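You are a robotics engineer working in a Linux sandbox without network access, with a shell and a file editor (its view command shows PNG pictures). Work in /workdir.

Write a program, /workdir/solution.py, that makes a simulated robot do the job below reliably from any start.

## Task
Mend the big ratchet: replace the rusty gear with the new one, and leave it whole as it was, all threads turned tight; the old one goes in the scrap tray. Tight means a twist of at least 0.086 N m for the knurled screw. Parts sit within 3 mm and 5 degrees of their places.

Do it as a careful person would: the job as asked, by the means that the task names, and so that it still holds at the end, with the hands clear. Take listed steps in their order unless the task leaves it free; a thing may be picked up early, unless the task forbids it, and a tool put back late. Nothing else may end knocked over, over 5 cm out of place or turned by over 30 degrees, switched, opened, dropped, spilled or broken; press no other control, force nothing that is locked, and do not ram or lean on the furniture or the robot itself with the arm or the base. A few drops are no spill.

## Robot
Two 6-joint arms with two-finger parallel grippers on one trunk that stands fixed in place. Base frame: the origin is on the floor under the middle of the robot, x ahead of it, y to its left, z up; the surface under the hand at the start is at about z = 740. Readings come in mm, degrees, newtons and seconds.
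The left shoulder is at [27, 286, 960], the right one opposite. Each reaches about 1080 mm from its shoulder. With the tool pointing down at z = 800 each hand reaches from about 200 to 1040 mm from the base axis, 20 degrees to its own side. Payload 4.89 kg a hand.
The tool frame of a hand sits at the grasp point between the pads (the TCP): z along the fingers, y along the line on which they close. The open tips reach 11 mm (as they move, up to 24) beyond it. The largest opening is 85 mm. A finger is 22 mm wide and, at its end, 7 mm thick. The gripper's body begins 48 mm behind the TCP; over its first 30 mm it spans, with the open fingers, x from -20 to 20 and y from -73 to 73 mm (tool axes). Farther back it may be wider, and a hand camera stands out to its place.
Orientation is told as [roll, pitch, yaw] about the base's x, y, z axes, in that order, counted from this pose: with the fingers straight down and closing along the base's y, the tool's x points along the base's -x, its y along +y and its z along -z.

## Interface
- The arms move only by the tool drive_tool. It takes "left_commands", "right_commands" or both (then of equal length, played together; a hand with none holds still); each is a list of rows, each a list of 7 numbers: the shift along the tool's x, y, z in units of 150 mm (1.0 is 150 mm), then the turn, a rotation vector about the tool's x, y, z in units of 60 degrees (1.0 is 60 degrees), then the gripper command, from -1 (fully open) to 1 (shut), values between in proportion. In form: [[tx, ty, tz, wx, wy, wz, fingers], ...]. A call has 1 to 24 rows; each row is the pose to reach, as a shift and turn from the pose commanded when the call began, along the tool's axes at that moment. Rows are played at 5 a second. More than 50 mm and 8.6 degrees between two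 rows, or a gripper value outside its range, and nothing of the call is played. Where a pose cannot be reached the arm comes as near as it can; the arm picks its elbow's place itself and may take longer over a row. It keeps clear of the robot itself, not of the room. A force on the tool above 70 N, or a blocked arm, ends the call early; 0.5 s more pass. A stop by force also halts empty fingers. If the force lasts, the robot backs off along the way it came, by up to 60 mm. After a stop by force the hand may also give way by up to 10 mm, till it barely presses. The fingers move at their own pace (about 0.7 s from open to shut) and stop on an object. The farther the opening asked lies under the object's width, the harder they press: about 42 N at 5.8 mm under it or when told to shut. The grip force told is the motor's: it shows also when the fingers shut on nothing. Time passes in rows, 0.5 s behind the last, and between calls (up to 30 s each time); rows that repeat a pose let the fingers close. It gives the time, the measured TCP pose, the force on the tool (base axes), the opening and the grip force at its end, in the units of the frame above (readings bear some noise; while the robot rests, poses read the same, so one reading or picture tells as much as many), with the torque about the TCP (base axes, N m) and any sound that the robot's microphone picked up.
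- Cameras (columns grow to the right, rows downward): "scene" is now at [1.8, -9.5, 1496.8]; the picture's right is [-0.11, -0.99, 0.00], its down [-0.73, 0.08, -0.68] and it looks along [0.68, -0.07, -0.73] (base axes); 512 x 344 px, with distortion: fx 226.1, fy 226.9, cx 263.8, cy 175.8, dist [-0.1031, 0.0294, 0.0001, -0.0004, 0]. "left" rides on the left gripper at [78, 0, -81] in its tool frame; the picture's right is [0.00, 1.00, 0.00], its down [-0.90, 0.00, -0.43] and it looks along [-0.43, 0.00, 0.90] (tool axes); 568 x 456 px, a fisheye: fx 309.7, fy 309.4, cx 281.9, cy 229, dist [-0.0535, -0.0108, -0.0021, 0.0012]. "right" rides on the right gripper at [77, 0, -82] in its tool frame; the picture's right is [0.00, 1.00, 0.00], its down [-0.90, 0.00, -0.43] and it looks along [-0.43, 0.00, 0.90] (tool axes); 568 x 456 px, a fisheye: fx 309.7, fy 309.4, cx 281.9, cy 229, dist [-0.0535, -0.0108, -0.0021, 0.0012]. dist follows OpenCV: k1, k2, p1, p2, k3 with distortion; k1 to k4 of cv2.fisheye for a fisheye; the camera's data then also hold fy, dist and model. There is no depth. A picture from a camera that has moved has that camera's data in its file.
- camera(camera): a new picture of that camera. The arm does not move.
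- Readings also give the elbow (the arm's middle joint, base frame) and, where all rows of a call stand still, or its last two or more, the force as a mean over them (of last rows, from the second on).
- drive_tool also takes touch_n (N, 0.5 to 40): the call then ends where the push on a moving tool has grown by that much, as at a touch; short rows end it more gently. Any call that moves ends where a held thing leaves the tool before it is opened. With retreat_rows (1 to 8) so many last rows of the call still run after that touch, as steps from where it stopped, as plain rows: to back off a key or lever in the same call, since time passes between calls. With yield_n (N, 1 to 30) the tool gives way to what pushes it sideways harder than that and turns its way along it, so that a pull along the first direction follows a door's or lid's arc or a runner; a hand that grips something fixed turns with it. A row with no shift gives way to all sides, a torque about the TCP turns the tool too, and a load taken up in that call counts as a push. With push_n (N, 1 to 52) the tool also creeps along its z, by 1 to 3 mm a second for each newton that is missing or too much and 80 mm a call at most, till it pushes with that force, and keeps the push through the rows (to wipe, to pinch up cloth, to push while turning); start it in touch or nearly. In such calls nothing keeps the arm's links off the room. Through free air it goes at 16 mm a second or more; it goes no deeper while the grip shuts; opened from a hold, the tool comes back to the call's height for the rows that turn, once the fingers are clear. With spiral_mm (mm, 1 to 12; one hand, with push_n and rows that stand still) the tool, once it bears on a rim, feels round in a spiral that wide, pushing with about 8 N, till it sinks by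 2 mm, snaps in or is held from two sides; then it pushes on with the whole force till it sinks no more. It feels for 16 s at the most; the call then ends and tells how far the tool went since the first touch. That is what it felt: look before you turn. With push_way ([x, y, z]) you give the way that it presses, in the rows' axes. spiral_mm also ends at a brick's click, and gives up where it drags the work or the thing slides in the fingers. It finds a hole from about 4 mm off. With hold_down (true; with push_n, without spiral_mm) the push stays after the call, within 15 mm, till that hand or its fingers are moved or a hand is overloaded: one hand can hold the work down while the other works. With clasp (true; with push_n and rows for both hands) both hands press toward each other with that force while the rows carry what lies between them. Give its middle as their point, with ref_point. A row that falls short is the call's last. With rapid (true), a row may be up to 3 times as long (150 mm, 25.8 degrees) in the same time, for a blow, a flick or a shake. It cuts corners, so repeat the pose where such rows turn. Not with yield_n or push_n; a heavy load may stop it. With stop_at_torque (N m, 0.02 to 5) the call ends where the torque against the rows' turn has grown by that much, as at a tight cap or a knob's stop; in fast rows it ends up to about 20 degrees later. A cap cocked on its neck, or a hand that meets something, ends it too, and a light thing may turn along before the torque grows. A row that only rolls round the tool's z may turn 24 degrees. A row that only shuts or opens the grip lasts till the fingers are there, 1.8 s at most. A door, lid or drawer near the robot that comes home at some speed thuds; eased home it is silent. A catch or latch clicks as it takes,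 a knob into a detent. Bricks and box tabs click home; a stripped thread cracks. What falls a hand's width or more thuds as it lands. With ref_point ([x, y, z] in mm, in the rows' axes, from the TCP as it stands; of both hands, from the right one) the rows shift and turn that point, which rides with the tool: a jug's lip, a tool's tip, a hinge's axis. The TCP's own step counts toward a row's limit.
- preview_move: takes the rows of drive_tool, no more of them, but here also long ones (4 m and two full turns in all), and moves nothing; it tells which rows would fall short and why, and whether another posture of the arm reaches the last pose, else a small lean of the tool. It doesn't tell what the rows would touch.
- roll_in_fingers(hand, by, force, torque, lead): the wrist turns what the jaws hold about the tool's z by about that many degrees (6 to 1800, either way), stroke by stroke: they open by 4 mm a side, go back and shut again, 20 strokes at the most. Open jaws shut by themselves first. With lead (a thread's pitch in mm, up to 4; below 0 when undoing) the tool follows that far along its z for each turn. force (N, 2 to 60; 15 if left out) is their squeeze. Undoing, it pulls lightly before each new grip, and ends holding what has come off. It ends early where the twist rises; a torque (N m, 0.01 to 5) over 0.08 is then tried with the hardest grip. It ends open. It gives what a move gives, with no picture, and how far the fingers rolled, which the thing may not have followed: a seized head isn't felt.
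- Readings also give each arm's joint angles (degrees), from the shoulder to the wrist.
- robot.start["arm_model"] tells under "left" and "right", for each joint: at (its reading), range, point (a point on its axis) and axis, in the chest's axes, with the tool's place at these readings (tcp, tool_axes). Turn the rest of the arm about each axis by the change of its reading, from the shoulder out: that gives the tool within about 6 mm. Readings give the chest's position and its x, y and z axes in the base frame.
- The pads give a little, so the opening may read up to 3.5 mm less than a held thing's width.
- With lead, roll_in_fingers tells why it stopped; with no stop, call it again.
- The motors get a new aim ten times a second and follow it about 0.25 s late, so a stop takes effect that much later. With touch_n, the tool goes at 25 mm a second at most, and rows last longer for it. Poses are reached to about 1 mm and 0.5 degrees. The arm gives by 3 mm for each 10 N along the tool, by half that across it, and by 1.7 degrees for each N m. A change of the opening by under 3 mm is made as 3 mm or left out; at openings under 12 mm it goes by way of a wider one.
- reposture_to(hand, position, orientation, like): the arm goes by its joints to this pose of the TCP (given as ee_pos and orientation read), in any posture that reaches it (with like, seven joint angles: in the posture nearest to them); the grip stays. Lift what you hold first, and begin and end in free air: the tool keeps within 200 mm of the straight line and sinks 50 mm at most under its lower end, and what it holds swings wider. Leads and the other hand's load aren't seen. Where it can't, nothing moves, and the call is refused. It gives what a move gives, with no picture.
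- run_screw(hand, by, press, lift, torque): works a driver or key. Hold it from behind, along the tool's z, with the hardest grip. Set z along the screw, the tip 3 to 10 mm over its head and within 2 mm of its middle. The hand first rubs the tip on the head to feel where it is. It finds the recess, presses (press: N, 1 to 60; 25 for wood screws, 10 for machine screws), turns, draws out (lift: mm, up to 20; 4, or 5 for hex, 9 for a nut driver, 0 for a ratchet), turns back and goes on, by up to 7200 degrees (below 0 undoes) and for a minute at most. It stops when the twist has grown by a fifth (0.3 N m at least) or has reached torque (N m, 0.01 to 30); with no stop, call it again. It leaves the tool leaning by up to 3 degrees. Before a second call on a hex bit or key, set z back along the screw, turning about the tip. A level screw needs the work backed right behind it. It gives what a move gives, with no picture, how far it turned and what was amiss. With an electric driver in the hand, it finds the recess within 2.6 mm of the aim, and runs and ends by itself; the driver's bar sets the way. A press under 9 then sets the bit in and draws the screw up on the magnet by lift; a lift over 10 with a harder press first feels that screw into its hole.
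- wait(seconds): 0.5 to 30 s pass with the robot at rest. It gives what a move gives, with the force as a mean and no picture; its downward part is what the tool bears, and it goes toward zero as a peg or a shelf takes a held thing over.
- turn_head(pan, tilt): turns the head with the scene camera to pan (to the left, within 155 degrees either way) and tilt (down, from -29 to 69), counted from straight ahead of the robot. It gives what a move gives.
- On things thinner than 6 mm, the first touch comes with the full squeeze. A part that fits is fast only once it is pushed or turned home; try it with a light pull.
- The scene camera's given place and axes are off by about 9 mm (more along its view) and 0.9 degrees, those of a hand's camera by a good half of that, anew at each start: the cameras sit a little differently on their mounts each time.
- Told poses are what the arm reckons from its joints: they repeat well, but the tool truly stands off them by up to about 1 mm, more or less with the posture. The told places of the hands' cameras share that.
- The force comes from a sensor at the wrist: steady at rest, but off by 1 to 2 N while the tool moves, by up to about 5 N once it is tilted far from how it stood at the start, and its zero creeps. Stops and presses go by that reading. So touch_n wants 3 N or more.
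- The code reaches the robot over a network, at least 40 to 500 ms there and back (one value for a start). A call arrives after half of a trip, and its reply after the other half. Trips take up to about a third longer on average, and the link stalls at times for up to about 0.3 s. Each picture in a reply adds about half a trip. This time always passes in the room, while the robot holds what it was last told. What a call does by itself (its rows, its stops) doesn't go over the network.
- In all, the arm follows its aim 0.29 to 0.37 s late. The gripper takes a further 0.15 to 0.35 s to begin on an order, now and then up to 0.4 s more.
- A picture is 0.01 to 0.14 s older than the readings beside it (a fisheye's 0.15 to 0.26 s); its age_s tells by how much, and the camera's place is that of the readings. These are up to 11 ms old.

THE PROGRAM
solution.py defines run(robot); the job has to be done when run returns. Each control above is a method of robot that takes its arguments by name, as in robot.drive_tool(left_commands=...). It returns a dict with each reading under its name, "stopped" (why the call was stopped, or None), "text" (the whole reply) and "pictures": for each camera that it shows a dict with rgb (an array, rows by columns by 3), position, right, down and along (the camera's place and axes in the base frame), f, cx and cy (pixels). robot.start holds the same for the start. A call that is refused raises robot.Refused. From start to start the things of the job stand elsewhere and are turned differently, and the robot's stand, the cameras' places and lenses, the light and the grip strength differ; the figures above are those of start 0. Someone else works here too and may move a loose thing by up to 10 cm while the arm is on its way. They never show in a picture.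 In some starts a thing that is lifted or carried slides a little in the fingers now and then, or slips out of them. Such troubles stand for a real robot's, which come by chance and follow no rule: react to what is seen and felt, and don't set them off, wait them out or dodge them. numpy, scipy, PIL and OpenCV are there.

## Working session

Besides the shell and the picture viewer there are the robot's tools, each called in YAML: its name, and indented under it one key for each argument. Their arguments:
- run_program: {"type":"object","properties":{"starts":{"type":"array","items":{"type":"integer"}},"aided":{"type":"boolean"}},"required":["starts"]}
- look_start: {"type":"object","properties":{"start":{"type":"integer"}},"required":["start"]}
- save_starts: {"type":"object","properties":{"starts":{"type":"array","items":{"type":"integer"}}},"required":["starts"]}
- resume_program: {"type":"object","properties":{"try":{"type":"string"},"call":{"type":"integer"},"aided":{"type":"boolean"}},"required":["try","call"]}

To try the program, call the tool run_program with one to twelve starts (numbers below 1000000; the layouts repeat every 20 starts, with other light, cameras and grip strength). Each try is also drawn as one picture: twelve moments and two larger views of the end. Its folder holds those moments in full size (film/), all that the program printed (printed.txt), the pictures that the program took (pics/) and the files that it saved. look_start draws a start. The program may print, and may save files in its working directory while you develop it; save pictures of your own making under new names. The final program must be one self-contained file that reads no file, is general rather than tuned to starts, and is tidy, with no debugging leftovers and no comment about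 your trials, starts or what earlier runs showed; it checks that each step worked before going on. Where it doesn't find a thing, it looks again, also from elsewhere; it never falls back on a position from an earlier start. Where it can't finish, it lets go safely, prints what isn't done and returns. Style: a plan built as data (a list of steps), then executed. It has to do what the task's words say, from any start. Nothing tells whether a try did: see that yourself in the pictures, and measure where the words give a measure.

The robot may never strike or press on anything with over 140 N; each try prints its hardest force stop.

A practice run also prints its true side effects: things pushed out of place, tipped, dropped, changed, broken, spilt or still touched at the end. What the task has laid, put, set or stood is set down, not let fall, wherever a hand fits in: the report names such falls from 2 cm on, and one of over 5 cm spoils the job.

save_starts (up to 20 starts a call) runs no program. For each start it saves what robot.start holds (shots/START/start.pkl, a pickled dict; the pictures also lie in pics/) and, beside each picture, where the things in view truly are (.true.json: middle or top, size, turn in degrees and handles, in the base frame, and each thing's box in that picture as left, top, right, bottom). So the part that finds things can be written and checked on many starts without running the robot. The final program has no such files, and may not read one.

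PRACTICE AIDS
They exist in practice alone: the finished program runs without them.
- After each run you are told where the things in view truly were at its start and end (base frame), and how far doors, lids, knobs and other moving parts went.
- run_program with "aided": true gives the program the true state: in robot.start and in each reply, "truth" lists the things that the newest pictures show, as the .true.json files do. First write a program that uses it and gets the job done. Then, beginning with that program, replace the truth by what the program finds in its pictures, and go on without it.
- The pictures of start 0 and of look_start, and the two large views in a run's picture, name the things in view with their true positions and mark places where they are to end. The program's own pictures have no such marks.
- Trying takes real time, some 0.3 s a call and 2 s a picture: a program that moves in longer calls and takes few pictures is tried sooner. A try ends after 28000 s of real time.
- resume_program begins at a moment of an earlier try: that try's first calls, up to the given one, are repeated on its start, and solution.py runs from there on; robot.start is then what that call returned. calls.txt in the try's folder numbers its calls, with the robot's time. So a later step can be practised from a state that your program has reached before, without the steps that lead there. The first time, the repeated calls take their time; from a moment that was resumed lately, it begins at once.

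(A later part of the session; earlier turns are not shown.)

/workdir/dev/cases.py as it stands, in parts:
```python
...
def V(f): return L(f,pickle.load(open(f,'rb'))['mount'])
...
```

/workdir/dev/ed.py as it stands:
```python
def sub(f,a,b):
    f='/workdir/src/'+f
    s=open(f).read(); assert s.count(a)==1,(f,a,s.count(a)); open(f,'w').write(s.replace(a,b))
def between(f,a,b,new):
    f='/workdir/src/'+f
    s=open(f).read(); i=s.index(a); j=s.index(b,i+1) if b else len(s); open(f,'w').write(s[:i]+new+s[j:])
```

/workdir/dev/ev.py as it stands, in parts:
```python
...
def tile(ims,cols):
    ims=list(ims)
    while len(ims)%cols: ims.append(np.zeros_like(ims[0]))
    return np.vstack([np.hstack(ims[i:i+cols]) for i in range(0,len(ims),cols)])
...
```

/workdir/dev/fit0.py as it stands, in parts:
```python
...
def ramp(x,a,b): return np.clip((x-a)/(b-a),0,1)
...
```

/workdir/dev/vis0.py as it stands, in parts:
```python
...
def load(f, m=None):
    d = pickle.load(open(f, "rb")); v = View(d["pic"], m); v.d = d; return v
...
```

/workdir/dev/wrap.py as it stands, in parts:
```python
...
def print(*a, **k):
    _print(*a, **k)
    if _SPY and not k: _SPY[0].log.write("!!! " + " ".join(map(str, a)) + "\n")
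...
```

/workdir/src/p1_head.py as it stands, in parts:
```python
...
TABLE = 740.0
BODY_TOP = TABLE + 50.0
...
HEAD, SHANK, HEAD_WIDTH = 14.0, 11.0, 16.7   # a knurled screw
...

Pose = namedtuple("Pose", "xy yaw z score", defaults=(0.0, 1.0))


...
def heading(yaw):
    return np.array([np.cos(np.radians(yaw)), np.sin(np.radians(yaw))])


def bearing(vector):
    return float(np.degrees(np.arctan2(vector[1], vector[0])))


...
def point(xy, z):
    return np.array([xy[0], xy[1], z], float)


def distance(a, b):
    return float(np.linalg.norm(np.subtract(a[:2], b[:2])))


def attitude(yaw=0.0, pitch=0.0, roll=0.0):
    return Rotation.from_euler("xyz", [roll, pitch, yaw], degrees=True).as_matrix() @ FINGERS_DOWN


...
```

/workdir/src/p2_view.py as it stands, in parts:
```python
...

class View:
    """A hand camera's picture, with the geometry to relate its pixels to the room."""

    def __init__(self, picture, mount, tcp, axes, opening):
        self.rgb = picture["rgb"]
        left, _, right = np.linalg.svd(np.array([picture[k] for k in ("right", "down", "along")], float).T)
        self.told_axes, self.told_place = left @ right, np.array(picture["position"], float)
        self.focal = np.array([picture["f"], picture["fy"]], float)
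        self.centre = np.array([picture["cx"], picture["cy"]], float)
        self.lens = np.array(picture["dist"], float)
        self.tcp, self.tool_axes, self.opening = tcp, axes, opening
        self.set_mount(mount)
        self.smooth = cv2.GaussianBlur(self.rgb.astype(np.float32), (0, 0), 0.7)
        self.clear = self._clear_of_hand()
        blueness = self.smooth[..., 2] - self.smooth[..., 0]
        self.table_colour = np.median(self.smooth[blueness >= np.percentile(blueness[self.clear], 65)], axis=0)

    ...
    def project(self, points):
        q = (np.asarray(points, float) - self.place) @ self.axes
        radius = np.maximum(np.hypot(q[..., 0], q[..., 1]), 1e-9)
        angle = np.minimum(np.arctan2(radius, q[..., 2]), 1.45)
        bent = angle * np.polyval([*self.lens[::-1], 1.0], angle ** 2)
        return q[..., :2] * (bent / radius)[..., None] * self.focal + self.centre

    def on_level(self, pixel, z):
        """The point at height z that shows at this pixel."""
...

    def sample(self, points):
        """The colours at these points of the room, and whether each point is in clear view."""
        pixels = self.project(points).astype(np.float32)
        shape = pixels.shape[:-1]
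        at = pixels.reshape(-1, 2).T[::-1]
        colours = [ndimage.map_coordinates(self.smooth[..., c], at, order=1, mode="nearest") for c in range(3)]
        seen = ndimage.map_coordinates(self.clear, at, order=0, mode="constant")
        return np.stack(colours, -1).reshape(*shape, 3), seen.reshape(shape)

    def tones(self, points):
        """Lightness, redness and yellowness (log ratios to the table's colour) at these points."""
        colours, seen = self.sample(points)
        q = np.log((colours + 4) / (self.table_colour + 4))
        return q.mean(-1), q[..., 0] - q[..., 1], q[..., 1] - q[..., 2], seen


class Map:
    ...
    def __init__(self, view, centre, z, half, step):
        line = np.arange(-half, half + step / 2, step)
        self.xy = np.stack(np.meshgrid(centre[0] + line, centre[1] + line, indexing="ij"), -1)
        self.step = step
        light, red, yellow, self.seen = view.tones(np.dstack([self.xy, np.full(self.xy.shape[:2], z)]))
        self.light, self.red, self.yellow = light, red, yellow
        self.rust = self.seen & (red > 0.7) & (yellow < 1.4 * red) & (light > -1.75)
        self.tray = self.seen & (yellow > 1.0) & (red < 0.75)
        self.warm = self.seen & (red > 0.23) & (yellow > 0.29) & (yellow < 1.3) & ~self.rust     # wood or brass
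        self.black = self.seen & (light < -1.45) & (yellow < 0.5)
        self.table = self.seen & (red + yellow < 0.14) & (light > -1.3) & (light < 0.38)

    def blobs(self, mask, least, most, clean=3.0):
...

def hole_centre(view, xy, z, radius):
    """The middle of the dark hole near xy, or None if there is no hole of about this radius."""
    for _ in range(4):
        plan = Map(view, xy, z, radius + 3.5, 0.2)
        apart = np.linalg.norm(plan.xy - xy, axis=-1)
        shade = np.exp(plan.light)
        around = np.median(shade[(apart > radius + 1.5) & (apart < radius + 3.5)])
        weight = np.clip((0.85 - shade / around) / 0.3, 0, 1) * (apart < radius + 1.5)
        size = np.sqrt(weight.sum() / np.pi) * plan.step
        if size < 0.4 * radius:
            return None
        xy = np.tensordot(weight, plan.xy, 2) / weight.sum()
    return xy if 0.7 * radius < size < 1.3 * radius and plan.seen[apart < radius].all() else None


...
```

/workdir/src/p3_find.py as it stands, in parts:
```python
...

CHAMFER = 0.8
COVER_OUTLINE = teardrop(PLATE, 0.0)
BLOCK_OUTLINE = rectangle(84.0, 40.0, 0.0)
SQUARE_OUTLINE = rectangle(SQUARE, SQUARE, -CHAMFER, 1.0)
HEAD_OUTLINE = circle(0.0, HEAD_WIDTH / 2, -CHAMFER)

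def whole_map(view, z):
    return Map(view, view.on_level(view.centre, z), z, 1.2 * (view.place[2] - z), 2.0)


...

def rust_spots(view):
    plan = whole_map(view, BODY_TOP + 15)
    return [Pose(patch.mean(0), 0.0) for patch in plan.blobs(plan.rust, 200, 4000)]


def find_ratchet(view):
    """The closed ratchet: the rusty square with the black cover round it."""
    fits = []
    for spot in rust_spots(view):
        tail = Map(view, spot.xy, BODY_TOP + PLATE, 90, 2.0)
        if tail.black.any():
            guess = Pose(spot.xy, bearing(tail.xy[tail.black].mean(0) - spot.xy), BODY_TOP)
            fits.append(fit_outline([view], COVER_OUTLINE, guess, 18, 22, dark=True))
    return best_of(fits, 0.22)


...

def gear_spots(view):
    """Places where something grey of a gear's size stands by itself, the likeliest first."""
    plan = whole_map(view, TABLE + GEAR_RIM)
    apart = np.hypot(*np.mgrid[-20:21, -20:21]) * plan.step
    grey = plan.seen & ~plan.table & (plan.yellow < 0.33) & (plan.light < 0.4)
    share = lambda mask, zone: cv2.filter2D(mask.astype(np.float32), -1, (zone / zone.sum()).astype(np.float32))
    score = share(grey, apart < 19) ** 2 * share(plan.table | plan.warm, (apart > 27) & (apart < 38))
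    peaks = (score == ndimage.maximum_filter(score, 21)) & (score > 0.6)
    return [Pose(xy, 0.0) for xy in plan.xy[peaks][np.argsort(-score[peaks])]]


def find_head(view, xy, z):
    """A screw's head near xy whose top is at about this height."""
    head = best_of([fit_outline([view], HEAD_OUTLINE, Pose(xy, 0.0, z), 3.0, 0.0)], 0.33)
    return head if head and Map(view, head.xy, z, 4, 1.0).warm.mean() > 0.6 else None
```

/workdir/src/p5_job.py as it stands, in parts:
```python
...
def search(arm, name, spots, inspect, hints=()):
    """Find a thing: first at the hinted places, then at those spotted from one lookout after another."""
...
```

```bash
cd /workdir; cp -r src src_B; cd dev; python3 - <<'E'
from ed import *
# ---- head
sub('p1_head.py','''Pose = namedtuple("Pose", "xy yaw z score", defaults=(0.0, 1.0))
''','''# A thing that stands or lies as it should; z is the height of its square's top or of its underside.
Pose = namedtuple("Pose", "xy yaw z score", defaults=(0.0, 1.0))
# A round part in any attitude: its thickest place, the bearing toward its top end, its lean from upright.
Lie = namedtuple("Lie", "xy yaw z score tilt")
# A round part: its cylinders (from, to, radius) along its axis, counted from its thickest place, and its material.
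Part = namedtuple("Part", "name shape material")
''')
sub('p1_head.py','''def attitude(''','''def ramp(value, low, high):
    return np.clip((value - low) / (high - low), 0.0, 1.0)


def attitude(''')
# ---- view
sub('p2_view.py','''    def sample(self, points):
        """The colours at these points of the room, and whether each point is in clear view."""
        pixels = self.project(points).astype(np.float32)
        shape = pixels.shape[:-1]
        at = pixels.reshape(-1, 2).T[::-1]
        colours = [ndimage.map_coordinates(self.smooth[..., c], at, order=1, mode="nearest") for c in range(3)]
        seen = ndimage.map_coordinates(self.clear, at, order=0, mode="constant")
        return np.stack(colours, -1).reshape(*shape, 3), seen.reshape(shape)

    def tones(self, points):
        """Lightness, redness and yellowness (log ratios to the table's colour) at these points."""
        colours, seen = self.sample(points)
        q = np.log((colours + 4) / (self.table_colour + 4))
        return q.mean(-1), q[..., 0] - q[..., 1], q[..., 1] - q[..., 2], seen
''','''    def sample(self, points, layers=None):
        """The colours (or other layers) at these points of the room, and whether each point is in clear view."""
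        at = np.moveaxis(self.project(points).astype(np.float32), -1, 0)[::-1]
        values = [ndimage.map_coordinates(layer, at, order=1, mode="nearest")
                  for layer in layers or np.moveaxis(self.smooth, -1, 0)]
        return np.stack(values, -1), ndimage.map_coordinates(self.clear, at, order=0, mode="constant")

    def tones(self, colours):
        """Lightness, redness and yellowness, as log ratios to the table's colour."""
        q = np.log((colours + 4) / (self.table_colour + 4))
        return q.mean(-1), q[..., 0] - q[..., 1], q[..., 1] - q[..., 2]

    def likeness(self, material):
        """For each pixel, from 0 to 1, how much it looks like the material; 0.5 where the hand hides it."""
        light, red, yellow = self.tones(self.smooth)
        return np.where(self.clear, material(light, blur(red, 1.0), blur(yellow, 1.0)), 0.5)

    def edginess(self):
        """For each pixel, from 0 to 1, how sharply the colour changes there."""
        shade = np.sqrt(self.smooth / self.table_colour)
        slope = np.sqrt((cv2.Sobel(shade, -1, 1, 0) ** 2 + cv2.Sobel(shade, -1, 0, 1) ** 2).mean(-1))
        return slope / (slope + 0.24) * self.clear
''')
sub('p2_view.py','''class View:''','''def blur(image, pixels):
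    return cv2.GaussianBlur(image.astype(np.float32), (0, 0), pixels)


class View:''')
sub('p2_view.py','cv2.GaussianBlur(self.rgb.astype(np.float32), (0, 0), 0.7)','blur(self.rgb, 0.7)')
sub('p2_view.py','''        self.step = step
        light, red, yellow, self.seen = view.tones(np.dstack([self.xy, np.full(self.xy.shape[:2], z)]))
        self.light, self.red, self.yellow = light, red, yellow
        self.rust = self.seen & (red > 0.7) & (yellow < 1.4 * red) & (light > -1.75)
        self.tray = self.seen & (yellow > 1.0) & (red < 0.75)
        self.warm = self.seen & (red > 0.23) & (yellow > 0.29) & (yellow < 1.3) & ~self.rust     # wood or brass
        self.black = self.seen & (light < -1.45) & (yellow < 0.5)
        self.table = self.seen & (red + yellow < 0.14) & (light > -1.3) & (light < 0.38)
''','''        self.points, self.step = np.dstack([self.xy, np.full(self.xy.shape[:2], z)]), step
        colours, self.seen = view.sample(self.points)
        self.light, red, yellow = view.tones(colours)
        self.tray = self.seen & (yellow > 1.0) & (red < 0.75)
        self.warm = self.seen & (red > 0.23) & (red < 0.7) & (yellow > 0.29) & (yellow < 1.3)     # wood or brass
        self.black = self.seen & (self.light < -1.45) & (yellow < 0.5)
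        self.table = self.seen & (red + yellow < 0.14) & (self.light > -1.3) & (self.light < 0.38)
        self.paper = self.seen & (red + yellow < 0.6) & (self.light > 0.38)

    def share(self, mask, inner, outer):
        """For each cell, the mask's mean over a ring round it."""
        cells = int(outer / self.step)
        apart = np.hypot(*np.mgrid[-cells:cells + 1, -cells:cells + 1]) * self.step
        ring = ((apart >= inner) & (apart < outer)).astype(np.float32)
        return cv2.filter2D(mask.astype(np.float32), -1, ring / ring.sum())
''')
sub('p2_view.py','''def hole_centre(''','''def rims(shape, poses):
    """For each pose (place and axis) and each cylinder of the shape, points round the cylinder's two ends."""
    across = np.cross(poses[:, 3:], (0.6, 0.48, 0.64))
    across /= np.linalg.norm(across, axis=1, keepdims=True)
    frames = np.stack([across, np.cross(poses[:, 3:], across), poses[:, 3:]], axis=1)
    own = [[(*1.02 * radius * heading(angle), end) for end in ends for angle in range(0, 360, 30)] for *ends, radius in shape]
    return poses[:, None, None, :3] + np.einsum("cpk,nkj->ncpj", own, frames)


def silhouette_scorer(view, part, centre, half):
    """A function that tells how well the part, in poses near this centre, stands out in the picture."""
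    size, scale = 130, 65 * np.linalg.norm(centre - view.place) / (half * view.focal[0])
    corner = size / 2 - scale * view.project(centre)
    like, edges = (cv2.warpAffine(blur(layer, 0.4 / scale), np.column_stack([scale * np.eye(2), corner]), (size, size))
                   for layer in (view.likeness(part.material), view.edginess()))
    wide, narrow = (cv2.getStructuringElement(cv2.MORPH_ELLIPSE, (n, n)) for n in (7, 3))

    def score(cylinders):
        inside = np.zeros((size, size), np.uint8)
        for pixels in cylinders:
            cv2.fillConvexPoly(inside, cv2.convexHull(pixels), 1, shift=4)
        around, border = cv2.dilate(inside, wide) - inside, inside - cv2.erode(inside, narrow)
        return cv2.mean(like, inside)[0] - cv2.mean(like, around)[0] + 1.2 * cv2.mean(edges, border)[0]

    return lambda points: [score(c) for c in (16 * (scale * view.project(points) + corner)).astype(np.int32)]


def fit_part(views, part, xy, reach):
    """How the part lies near xy: many guesses are bettered by random steps, and the worse ones dropped."""
    length, centre, chance = part.shape[-1][1] - part.shape[0][0], point(xy, TABLE + 42), np.random.default_rng(0)
    scorers = [silhouette_scorer(view, part, centre, 0.8 * length + reach + 8) for view in views]
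    poses, scores = np.hstack([np.tile(centre, (48, 1)), chance.normal(size=(48, 3))]), np.full(48, -1.0)
    for spread, count in zip([None, *np.geomspace(0.25, 0.015, 16)], np.geomspace(48, 2, 17).astype(int)):
        best = np.argsort(-scores)[:count]
        if spread:
            steps = chance.normal(size=(count, 600 // count, 6)) * spread * np.repeat([length / 3, 1], 3)
            steps *= chance.uniform(0.3, 1.2, (count, 600 // count, 1))
            steps[:, 0] = 0
        else:
            steps = chance.uniform(-1, 1, (count, 60, 6)) * (reach, reach, 36, 0, 0, 0)
        trials = poses[best, None] + steps
        trials[..., 3:] /= np.linalg.norm(trials[..., 3:], axis=-1, keepdims=True)
        points = rims(part.shape, trials.reshape(-1, 6))
        marks = np.mean([scorer(points) for scorer in scorers], axis=0).reshape(count, -1)
        marks -= 0.02 * np.maximum(TABLE - points[..., 2].min((1, 2)), 0).reshape(count, -1)     # not into the table
        poses, scores = trials[np.arange(count), marks.argmax(1)], marks.max(1)
    pose = poses[scores.argmax()]
    return Lie(pose[:2], bearing(pose[3:]), pose[2], scores.max(), np.degrees(np.arccos(pose[5])))


def hole_centre(''')
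# ---- find
sub('p3_find.py','''CHAMFER = 0.8
''','''def rust(light, red, yellow):
    return ramp(red, 0.45, 0.75) * ramp(yellow - 1.4 * red, 0.1, -0.2)


def brass(light, red, yellow):
    """Brass is yellower than the wood, and mostly darker."""
    signs = ramp(yellow - 1.25 * red, 0.0, 0.12) + ramp(yellow, 0.5, 0.6) + 2 * ramp(light, -0.6, -1.6)
    return ramp(signs, 0.0, 2.5) * ramp(yellow, 0.22, 0.42) * ramp(yellow, 1.3, 1.0) * ramp(red, 0.75, 0.6)


def steel(light, red, yellow):
    """Steel is grey; where it mirrors the blue table, its teeth show it."""
    shade = np.exp(light / 2)
    teeth = blur(cv2.medianBlur(np.abs(shade - blur(shade, 2.0)).astype(np.float32), 5), 1.5)
    grey = ramp(red + yellow, 0.06, 0.2) * ramp(light, -2.0, -1.4)
    return np.maximum(grey, ramp(teeth, 0.012, 0.03)) * ramp(red + yellow, 0.75, 0.55)


GEAR_SHAPE = ((-20.0, -17.0, 12.0), (-17.0, 6.5, 20.3), (6.5, 22.0, 13.5), (22.0, 43.0, 11.0))
OLD_GEAR, NEW_GEAR = Part("the rusty gear", GEAR_SHAPE, rust), Part("the new gear", GEAR_SHAPE, steel)
SCREW = Part("a fallen screw", ((-20.0, -9.0, 2.5), (-9.0, -5.0, 5.0), (-5.0, 5.0, HEAD_WIDTH / 2)), brass)

CHAMFER = 0.8
''')
between('p3_find.py','def rust_spots','def find_ratchet','''def girth(part):
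    return 2 * max(radius for _, _, radius in part.shape)


def spots_of(part, view, z=TABLE + 25, ratchet=None):
    """Places where something of the part's size and material stands out, the likeliest first.

    The leaflet is left out, and so is the ratchet's own steel if its pose is given.
    """
    plan, radius = whole_map(view, z), 0.43 * girth(part)
    like = view.sample(plan.points, [view.likeness(part.material)])[0][..., 0] * plan.seen
    if ratchet:
        above = view.place + (plan.points - view.place) * (view.place[2] - BODY_TOP + 12) / (view.place[2] - z)
        along, across = ((above[..., :2] - ratchet.xy) @ heading(ratchet.yaw + turn) for turn in (0, 90))
        like[np.abs(across) < np.interp(along, *RATCHET_OUTLINE, left=0, right=0)] = 0
    score = plan.share(like, 0, radius) - plan.share(like, 1.6 * radius, 2.3 * radius)
    peaks = (score == ndimage.maximum_filter(score, int(4 * radius / plan.step))) & (score > 0.4)
    peaks &= plan.share(plan.paper, 25, 45) < 0.15
    return [Pose(xy, 0.0, z) for xy in plan.xy[peaks][np.argsort(-score[peaks])]]


''')
sub('p3_find.py','for spot in rust_spots(view):','for spot in spots_of(OLD_GEAR, view, BODY_TOP + 15):')
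between('p3_find.py','def gear_spots','def find_head','')
sub('p3_find.py','''HEAD_OUTLINE =''','''RATCHET_OUTLINE = ((-36, -20, 0, 104, 540), (0, 29, 36, 18, 18))     # half its width along its length, with a margin
HEAD_OUTLINE =''')
E
cat > sp1.py <<'E'
from cases import *
import collections
fs=[f for f in sorted(glob.glob('/workdir/runs/02[0-3]_*/v*.pkl'))]
def rat(run):
    for l in open(run+'/log.txt'):
        m=re.search(r'\[rusty gear (\S+) (\S+)',l)
        if m: return Pose(np.array([float(m.group(1)),float(m.group(2))]),-90.)
    return None
mode=sys.argv[1]; lines=[]
for f in fs:
    d=pickle.load(open(f,'rb')); w=d['where']; kn=d['known']; run=os.path.dirname(f)
    if mode=='ratchet' and w.startswith('find_the_ratchet'):
        v=V(f); sp=spots_of(OLD_GEAR,v,BODY_TOP+15); G=np.array(kn['rusty gear'][:2])
        r=find_ratchet(v) if 'peer' in w else None
        print(f[-14:],'peer' in w,[np.round(s.xy-G) for s in sp],r and (np.round(r.xy-G),round(r.score,2)))
    if mode=='new' and 'new gear' in kn and (w=='fit_new_gear' or w=='_survey' or w.startswith('fit_new_gear') and 'peer' in w and 'cover' not in w) and (d['pos'][2]>960 or 'peer' in w):
        v=V(f); t=kn['new gear']; p=v.on_level(v.project(np.array(t[:3])),TABLE+25)
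        G=Pose(np.array(kn['gear block'][:2])+(125,130),-90.)
        sp=spots_of(NEW_GEAR,v,ratchet=G)
        print(f[-14:],w[:8],'peer' in w,t[4],' '.join('*%d'%distance(s.xy,p) if distance(s.xy,p)<25 else '(%d,%d)'%tuple(s.xy-G.xy) for s in sp))
E
python3 sp1.py ratchet | awk 'NR%4<2' | cut -c1-150 | head -50; python3 sp1.py new | cut -c1-150 | grep -v -E "\*[0-9]+$"
```

```text
art40/v004.pkl False [array([-1.,  1.])] None
art41/v007.pkl True [array([3., 0.])] (array([ 2., -1.]), 0.32)
art42/v004.pkl False [array([-5., -2.])] None
art44/v007.pkl True [array([-4.,  6.])] (array([-5.,  6.]), 0.43)
art46/v004.pkl False [array([2., 3.])] None
art47/v007.pkl True [array([-6., -2.])] (array([-7., -4.]), 0.49)
art48/v004.pkl False [array([4., 5.])] None
art52/v007.pkl True [array([ 3., -3.])] (array([ 1., -3.]), 0.49)
art54/v004.pkl False [array([ 1., 12.])] None
art55/v007.pkl True [array([7., 3.])] (array([7., 2.]), 0.24)
art55/v010.pkl False [array([5., 4.])] None
art57/v007.pkl True [array([3., 1.])] (array([3., 9.]), 0.37)
art58/v004.pkl False [array([-0., -1.])] None
art40/v007.pkl True [array([3., 2.])] (array([ 3., -1.]), 0.27)
art41/v004.pkl False [array([ 1., -1.])] None
art42/v007.pkl True [array([-4., -0.])] (array([-5., -1.]), 0.48)
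art44/v004.pkl False [array([-4.,  5.])] None
art46/v007.pkl True [array([3., 6.])] (array([3., 3.]), 0.31)
art47/v004.pkl False [array([-6.,  1.])] None
art48/v007.pkl True [array([2., 2.])] (array([0., 1.]), 0.5)
art52/v004.pkl False [array([ 3., -1.])] None
art54/v007.pkl True [array([-0., -4.])] (array([-1., -2.]), 0.3)
art55/v004.pkl False [array([-1.,  5.])] None
art55/v013.pkl True [array([8., 3.])] (array([8., 2.]), 0.24)
art57/v004.pkl False [array([-5., -1.])] None
art58/v007.pkl True [array([-3., -0.])] (array([-4., -1.]), 0.45)
art60/v004.pkl False [array([ 2., -1.])] None
art61/v007.pkl True [array([0., 1.])] (array([-1., -2.]), 0.32)
art62/v004.pkl False [array([-5., -2.])] None
art63/v007.pkl True [array([-1.,  1.])] (array([-2., -1.]), 0.28)
art64/v004.pkl False [array([-0.,  4.])] None
art65/v007.pkl True [array([-4.,  4.])] (array([-5.,  1.]), 0.41)
art66/v004.pkl False [array([-1.,  5.])] None
art67/v007.pkl True [array([3., 2.])] (array([3., 0.]), 0.51)
art68/v004.pkl False [array([-7., -1.])] None
art69/v007.pkl True [array([ 1., -5.])] (array([-1., -5.]), 0.48)
art60/v004.pkl False [array([ 2., -1.])] None
art61/v007.pkl True [array([1., 2.])] (array([-1., -1.]), 0.32)
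art63/v004.pkl False [array([-5., -1.])] None
art65/v007.pkl True [array([-5.,  3.])] (array([-5.,  1.]), 0.41)
art70/v004.pkl False [array([-3.,  4.])] None
art71/v007.pkl False [array([ 3., -5.])] None
art71/v010.pkl True [array([ 3., -3.])] (array([2., 1.]), 0.4)
art73/v004.pkl False [array([-7., -6.])] None
art73/v007.pkl True [array([-3., -4.])] (array([-4., -5.]), 0.37)
art40/v154.pkl _survey False 0 *0 (108,-100) (126,25) (30,43)
art41/v152.pkl _survey False 0 (-73,-55) (124,-127) (136,-9) (-65,38)
art42/v160.pkl _survey False 0 *2 (-72,-53) (89,2) (91,-71) (-62,42)
art44/v159.pkl _survey False 0 *2 (-61,-70)
art46/v159.pkl _survey False 0 
art47/v155.pkl _survey False 0 *1 (94,115) (104,-140) (-201,43) (-185,-46) (42,-326)
art48/v157.pkl _survey False 0 *2 (-136,124) (151,32) (-132,24)
art52/v156.pkl _survey False 0 *2 (63,-277) (-32,168) (63,66) (-124,-41) (-112,54)
art54/v161.pkl _survey False 0 *11 (191,102) (-110,46)
art58/v154.pkl _survey False 0 *8 (-64,18) (-60,-71)
art40/v155.pkl _survey False 0 *3 (123,30) (43,-75)
art40/v218.pkl _survey False 0 *1 (37,-80)
art40/v231.pkl fit_new_ False 0 *1 (44,-75)
art40/v234.pkl fit_new_ True 0 *2 (-106,116)
art40/v253.pkl _survey False 104 *13 (103,-111) (121,22) (41,-75)
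art41/v162.pkl _survey False 0 (125,-128) (137,-2) (41,-74)
art41/v226.pkl _survey False 0 (128,-128) (142,29) (134,-48) (42,-72)
art41/v239.pkl fit_new_ False 0 *15 (134,-141) (142,24) (42,-69)
art41/v242.pkl fit_new_ False 0 *2 (-120,-276) (35,-324)
art41/v245.pkl fit_new_ True 0 *3 (158,38) (156,-287) (168,110) (-37,-311)
art41/v264.pkl _survey False 0 (125,-127) *3 (43,-77) (135,-43)
art42/v148.pkl _survey False 0 *1 (87,2) (91,-67) (-82,-265) (37,-111) (39,-57)
art42/v217.pkl _survey False 0 *5 (86,0) (-87,-264) (36,-112)
art42/v230.pkl fit_new_ False 0 *1 (53,-46) (37,-130) (-84,-270)
art42/v253.pkl _survey False 89 *13 (89,2) (91,-67) (-82,-267) (37,-109) (39,-57) (43,-323)
art44/v153.pkl _survey False 0 *2 (40,-83)
art44/v216.pkl _survey False 0 *0 (44,-82) (170,45)
art44/v229.pkl fit_new_ False 0 *2 (39,-75)
art44/v232.pkl fit_new_ True 0 *2 (-28,-257)
art44/v252.pkl _survey False 70 (60,-9) (40,-81)
art46/v147.pkl _survey False 0 (46,-56) (136,19)
art46/v211.pkl _survey False 0 (45,-56)
art46/v227.pkl fit_new_ True 0 *2 (160,6) (188,110)
art46/v247.pkl _survey False 0 *13 (136,18)
art47/v145.pkl _survey False 0 *2 (94,113) (106,-142) (42,-328)
art47/v204.pkl _survey False 0 *4 (108,135)
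art47/v217.pkl fit_new_ False 0 *1 (109,159)
art47/v239.pkl _survey False 108 *5 (93,112) (103,-141) (43,-329)
art48/v153.pkl _survey False 0 *1 (43,-79) (159,34) (-86,206)
art48/v219.pkl _survey False 0 *2 (114,20) (112,-127) (114,-61) (40,-79)
art48/v232.pkl fit_new_ False 0 *1 (114,16) (48,-65) (120,-93) (-81,184) (28,38)
art48/v235.pkl fit_new_ True 0 *3 (-80,181)
art48/v255.pkl _survey False 0 *2 (43,-78) (155,33)
art52/v145.pkl _survey False 0 *2 (66,-280) (-31,169) (66,69)
art52/v209.pkl _survey False 0 *2 (-49,192) (66,66)
art52/v222.pkl fit_new_ False 0 *3 (-35,169) (94,57) (58,-22)
art52/v254.pkl _survey False 0 *3 (65,-272) (-30,165) (63,67)
art54/v152.pkl _survey False 0 *9 (198,106) (142,92)
art54/v228.pkl fit_new_ False 0 *5 (42,-57) (14,44)
art54/v231.pkl fit_new_ True 0 *2 (150,38)
art54/v249.pkl _survey False 0 *2 (199,105) (141,91) (43,-98)
art55/v159.pkl _survey False 0 *6 (38,-83)
art55/v222.pkl _survey False 0 *8 (77,16) (35,-83)
art55/v235.pkl fit_new_ False 0 *3 (-448,-186)
art55/v257.pkl _survey False 27 *3 (38,-83)
art57/v146.pkl _survey False 0 *0 (57,-45)
art57/v177.pkl fit_new_ False 0 *1 (-441,-140) (-443,195)
art57/v180.pkl fit_new_ True 0 *4 (-124,-193)
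art57/v200.pkl _survey False 108 *11 (57,-42)
art58/v153.pkl _survey False 0 (147,-139) *9 (153,134) (43,-59)
art58/v216.pkl _survey False 0 *17 (138,-118) (140,131) (44,-60)
art58/v229.pkl fit_new_ False 0 (117,82) *17 (133,-73) (37,-133)
art58/v232.pkl fit_new_ True 0 *2 (217,190) (-32,-99)
art58/v252.pkl _survey False 0 (145,-137) *10 (153,132) (43,-61) (37,-109)
art60/v200.pkl fit_new_ False 0 *2 (47,-81) (-90,-229)
art60/v203.pkl fit_new_ True 0 *4 (-106,120)
art61/v196.pkl fit_new_ False 0 (41,-73)
art61/v199.pkl fit_new_ False 0 *16 (-120,-276)
art61/v202.pkl fit_new_ True 0 *3 (153,-43) (145,-137)
art62/v206.pkl fit_new_ False 0 *2 (42,-71) (30,32)
art63/v197.pkl fit_new_ False 0 *0 (46,-71)
art63/v200.pkl fit_new_ True 0 *1 (-117,-292)
art64/v201.pkl fit_new_ False 0 *3 (135,-151) (141,40) (41,-81)
art64/v204.pkl fit_new_ True 0 *4 (-28,-253)
art65/v205.pkl fit_new_ False 0 *6 (149,55)
art65/v208.pkl fit_new_ True 0 *2 (151,82)
art66/v209.pkl fit_new_ False 0 *1 (151,-46) (41,-56)
art66/v212.pkl fit_new_ True 0 *3 (156,16) (160,102) (-15,48)
art67/v199.pkl fit_new_ False 0 *3 (89,115)
art68/v203.pkl fit_new_ False 0 *1 (-78,174) (41,-69)
art68/v206.pkl fit_new_ True 0 *4 (-78,176)
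art69/v201.pkl fit_new_ False 0 *0 (129,-230) (47,-70) (45,-144)
art60/v202.pkl fit_new_ False 0 *1 (43,-91) (-90,-229)
art60/v205.pkl fit_new_ True 0 *4 (-105,118)
art61/v208.pkl fit_new_ False 0 *2 (-119,-278)
art61/v211.pkl fit_new_ True 0 *3 (139,-274) (153,37) (-36,-312)
art63/v202.pkl fit_new_ False 0 *2 (44,-96)
art63/v205.pkl fit_new_ True 0 *2 (-117,-292)
art65/v201.pkl fit_new_ False 0 *6 (139,47)
art65/v204.pkl fit_new_ True 0 *9 (121,-246)
art65/v221.pkl fit_new_ True 0 *9 (127,-256) (125,-294) (127,-200)
art65/v238.pkl fit_new_ True 0 *10 (126,-260)
art65/v255.pkl fit_new_ True 0 *8 (125,-255)
art70/v199.pkl fit_new_ False 0 *3 (146,14)
art70/v202.pkl fit_new_ True 0 *2 (166,-149) (154,-249) (160,80) (-35,-95) (-35,-173)
art71/v214.pkl fit_new_ False 0 *2 (47,-92)
art71/v217.pkl fit_new_ True 0 *4 (-433,-232)
art72/v208.pkl fit_new_ False 0 *3 (-33,169) (70,61)
art73/v207.pkl fit_new_ False 0 *2 (46,-93)
```

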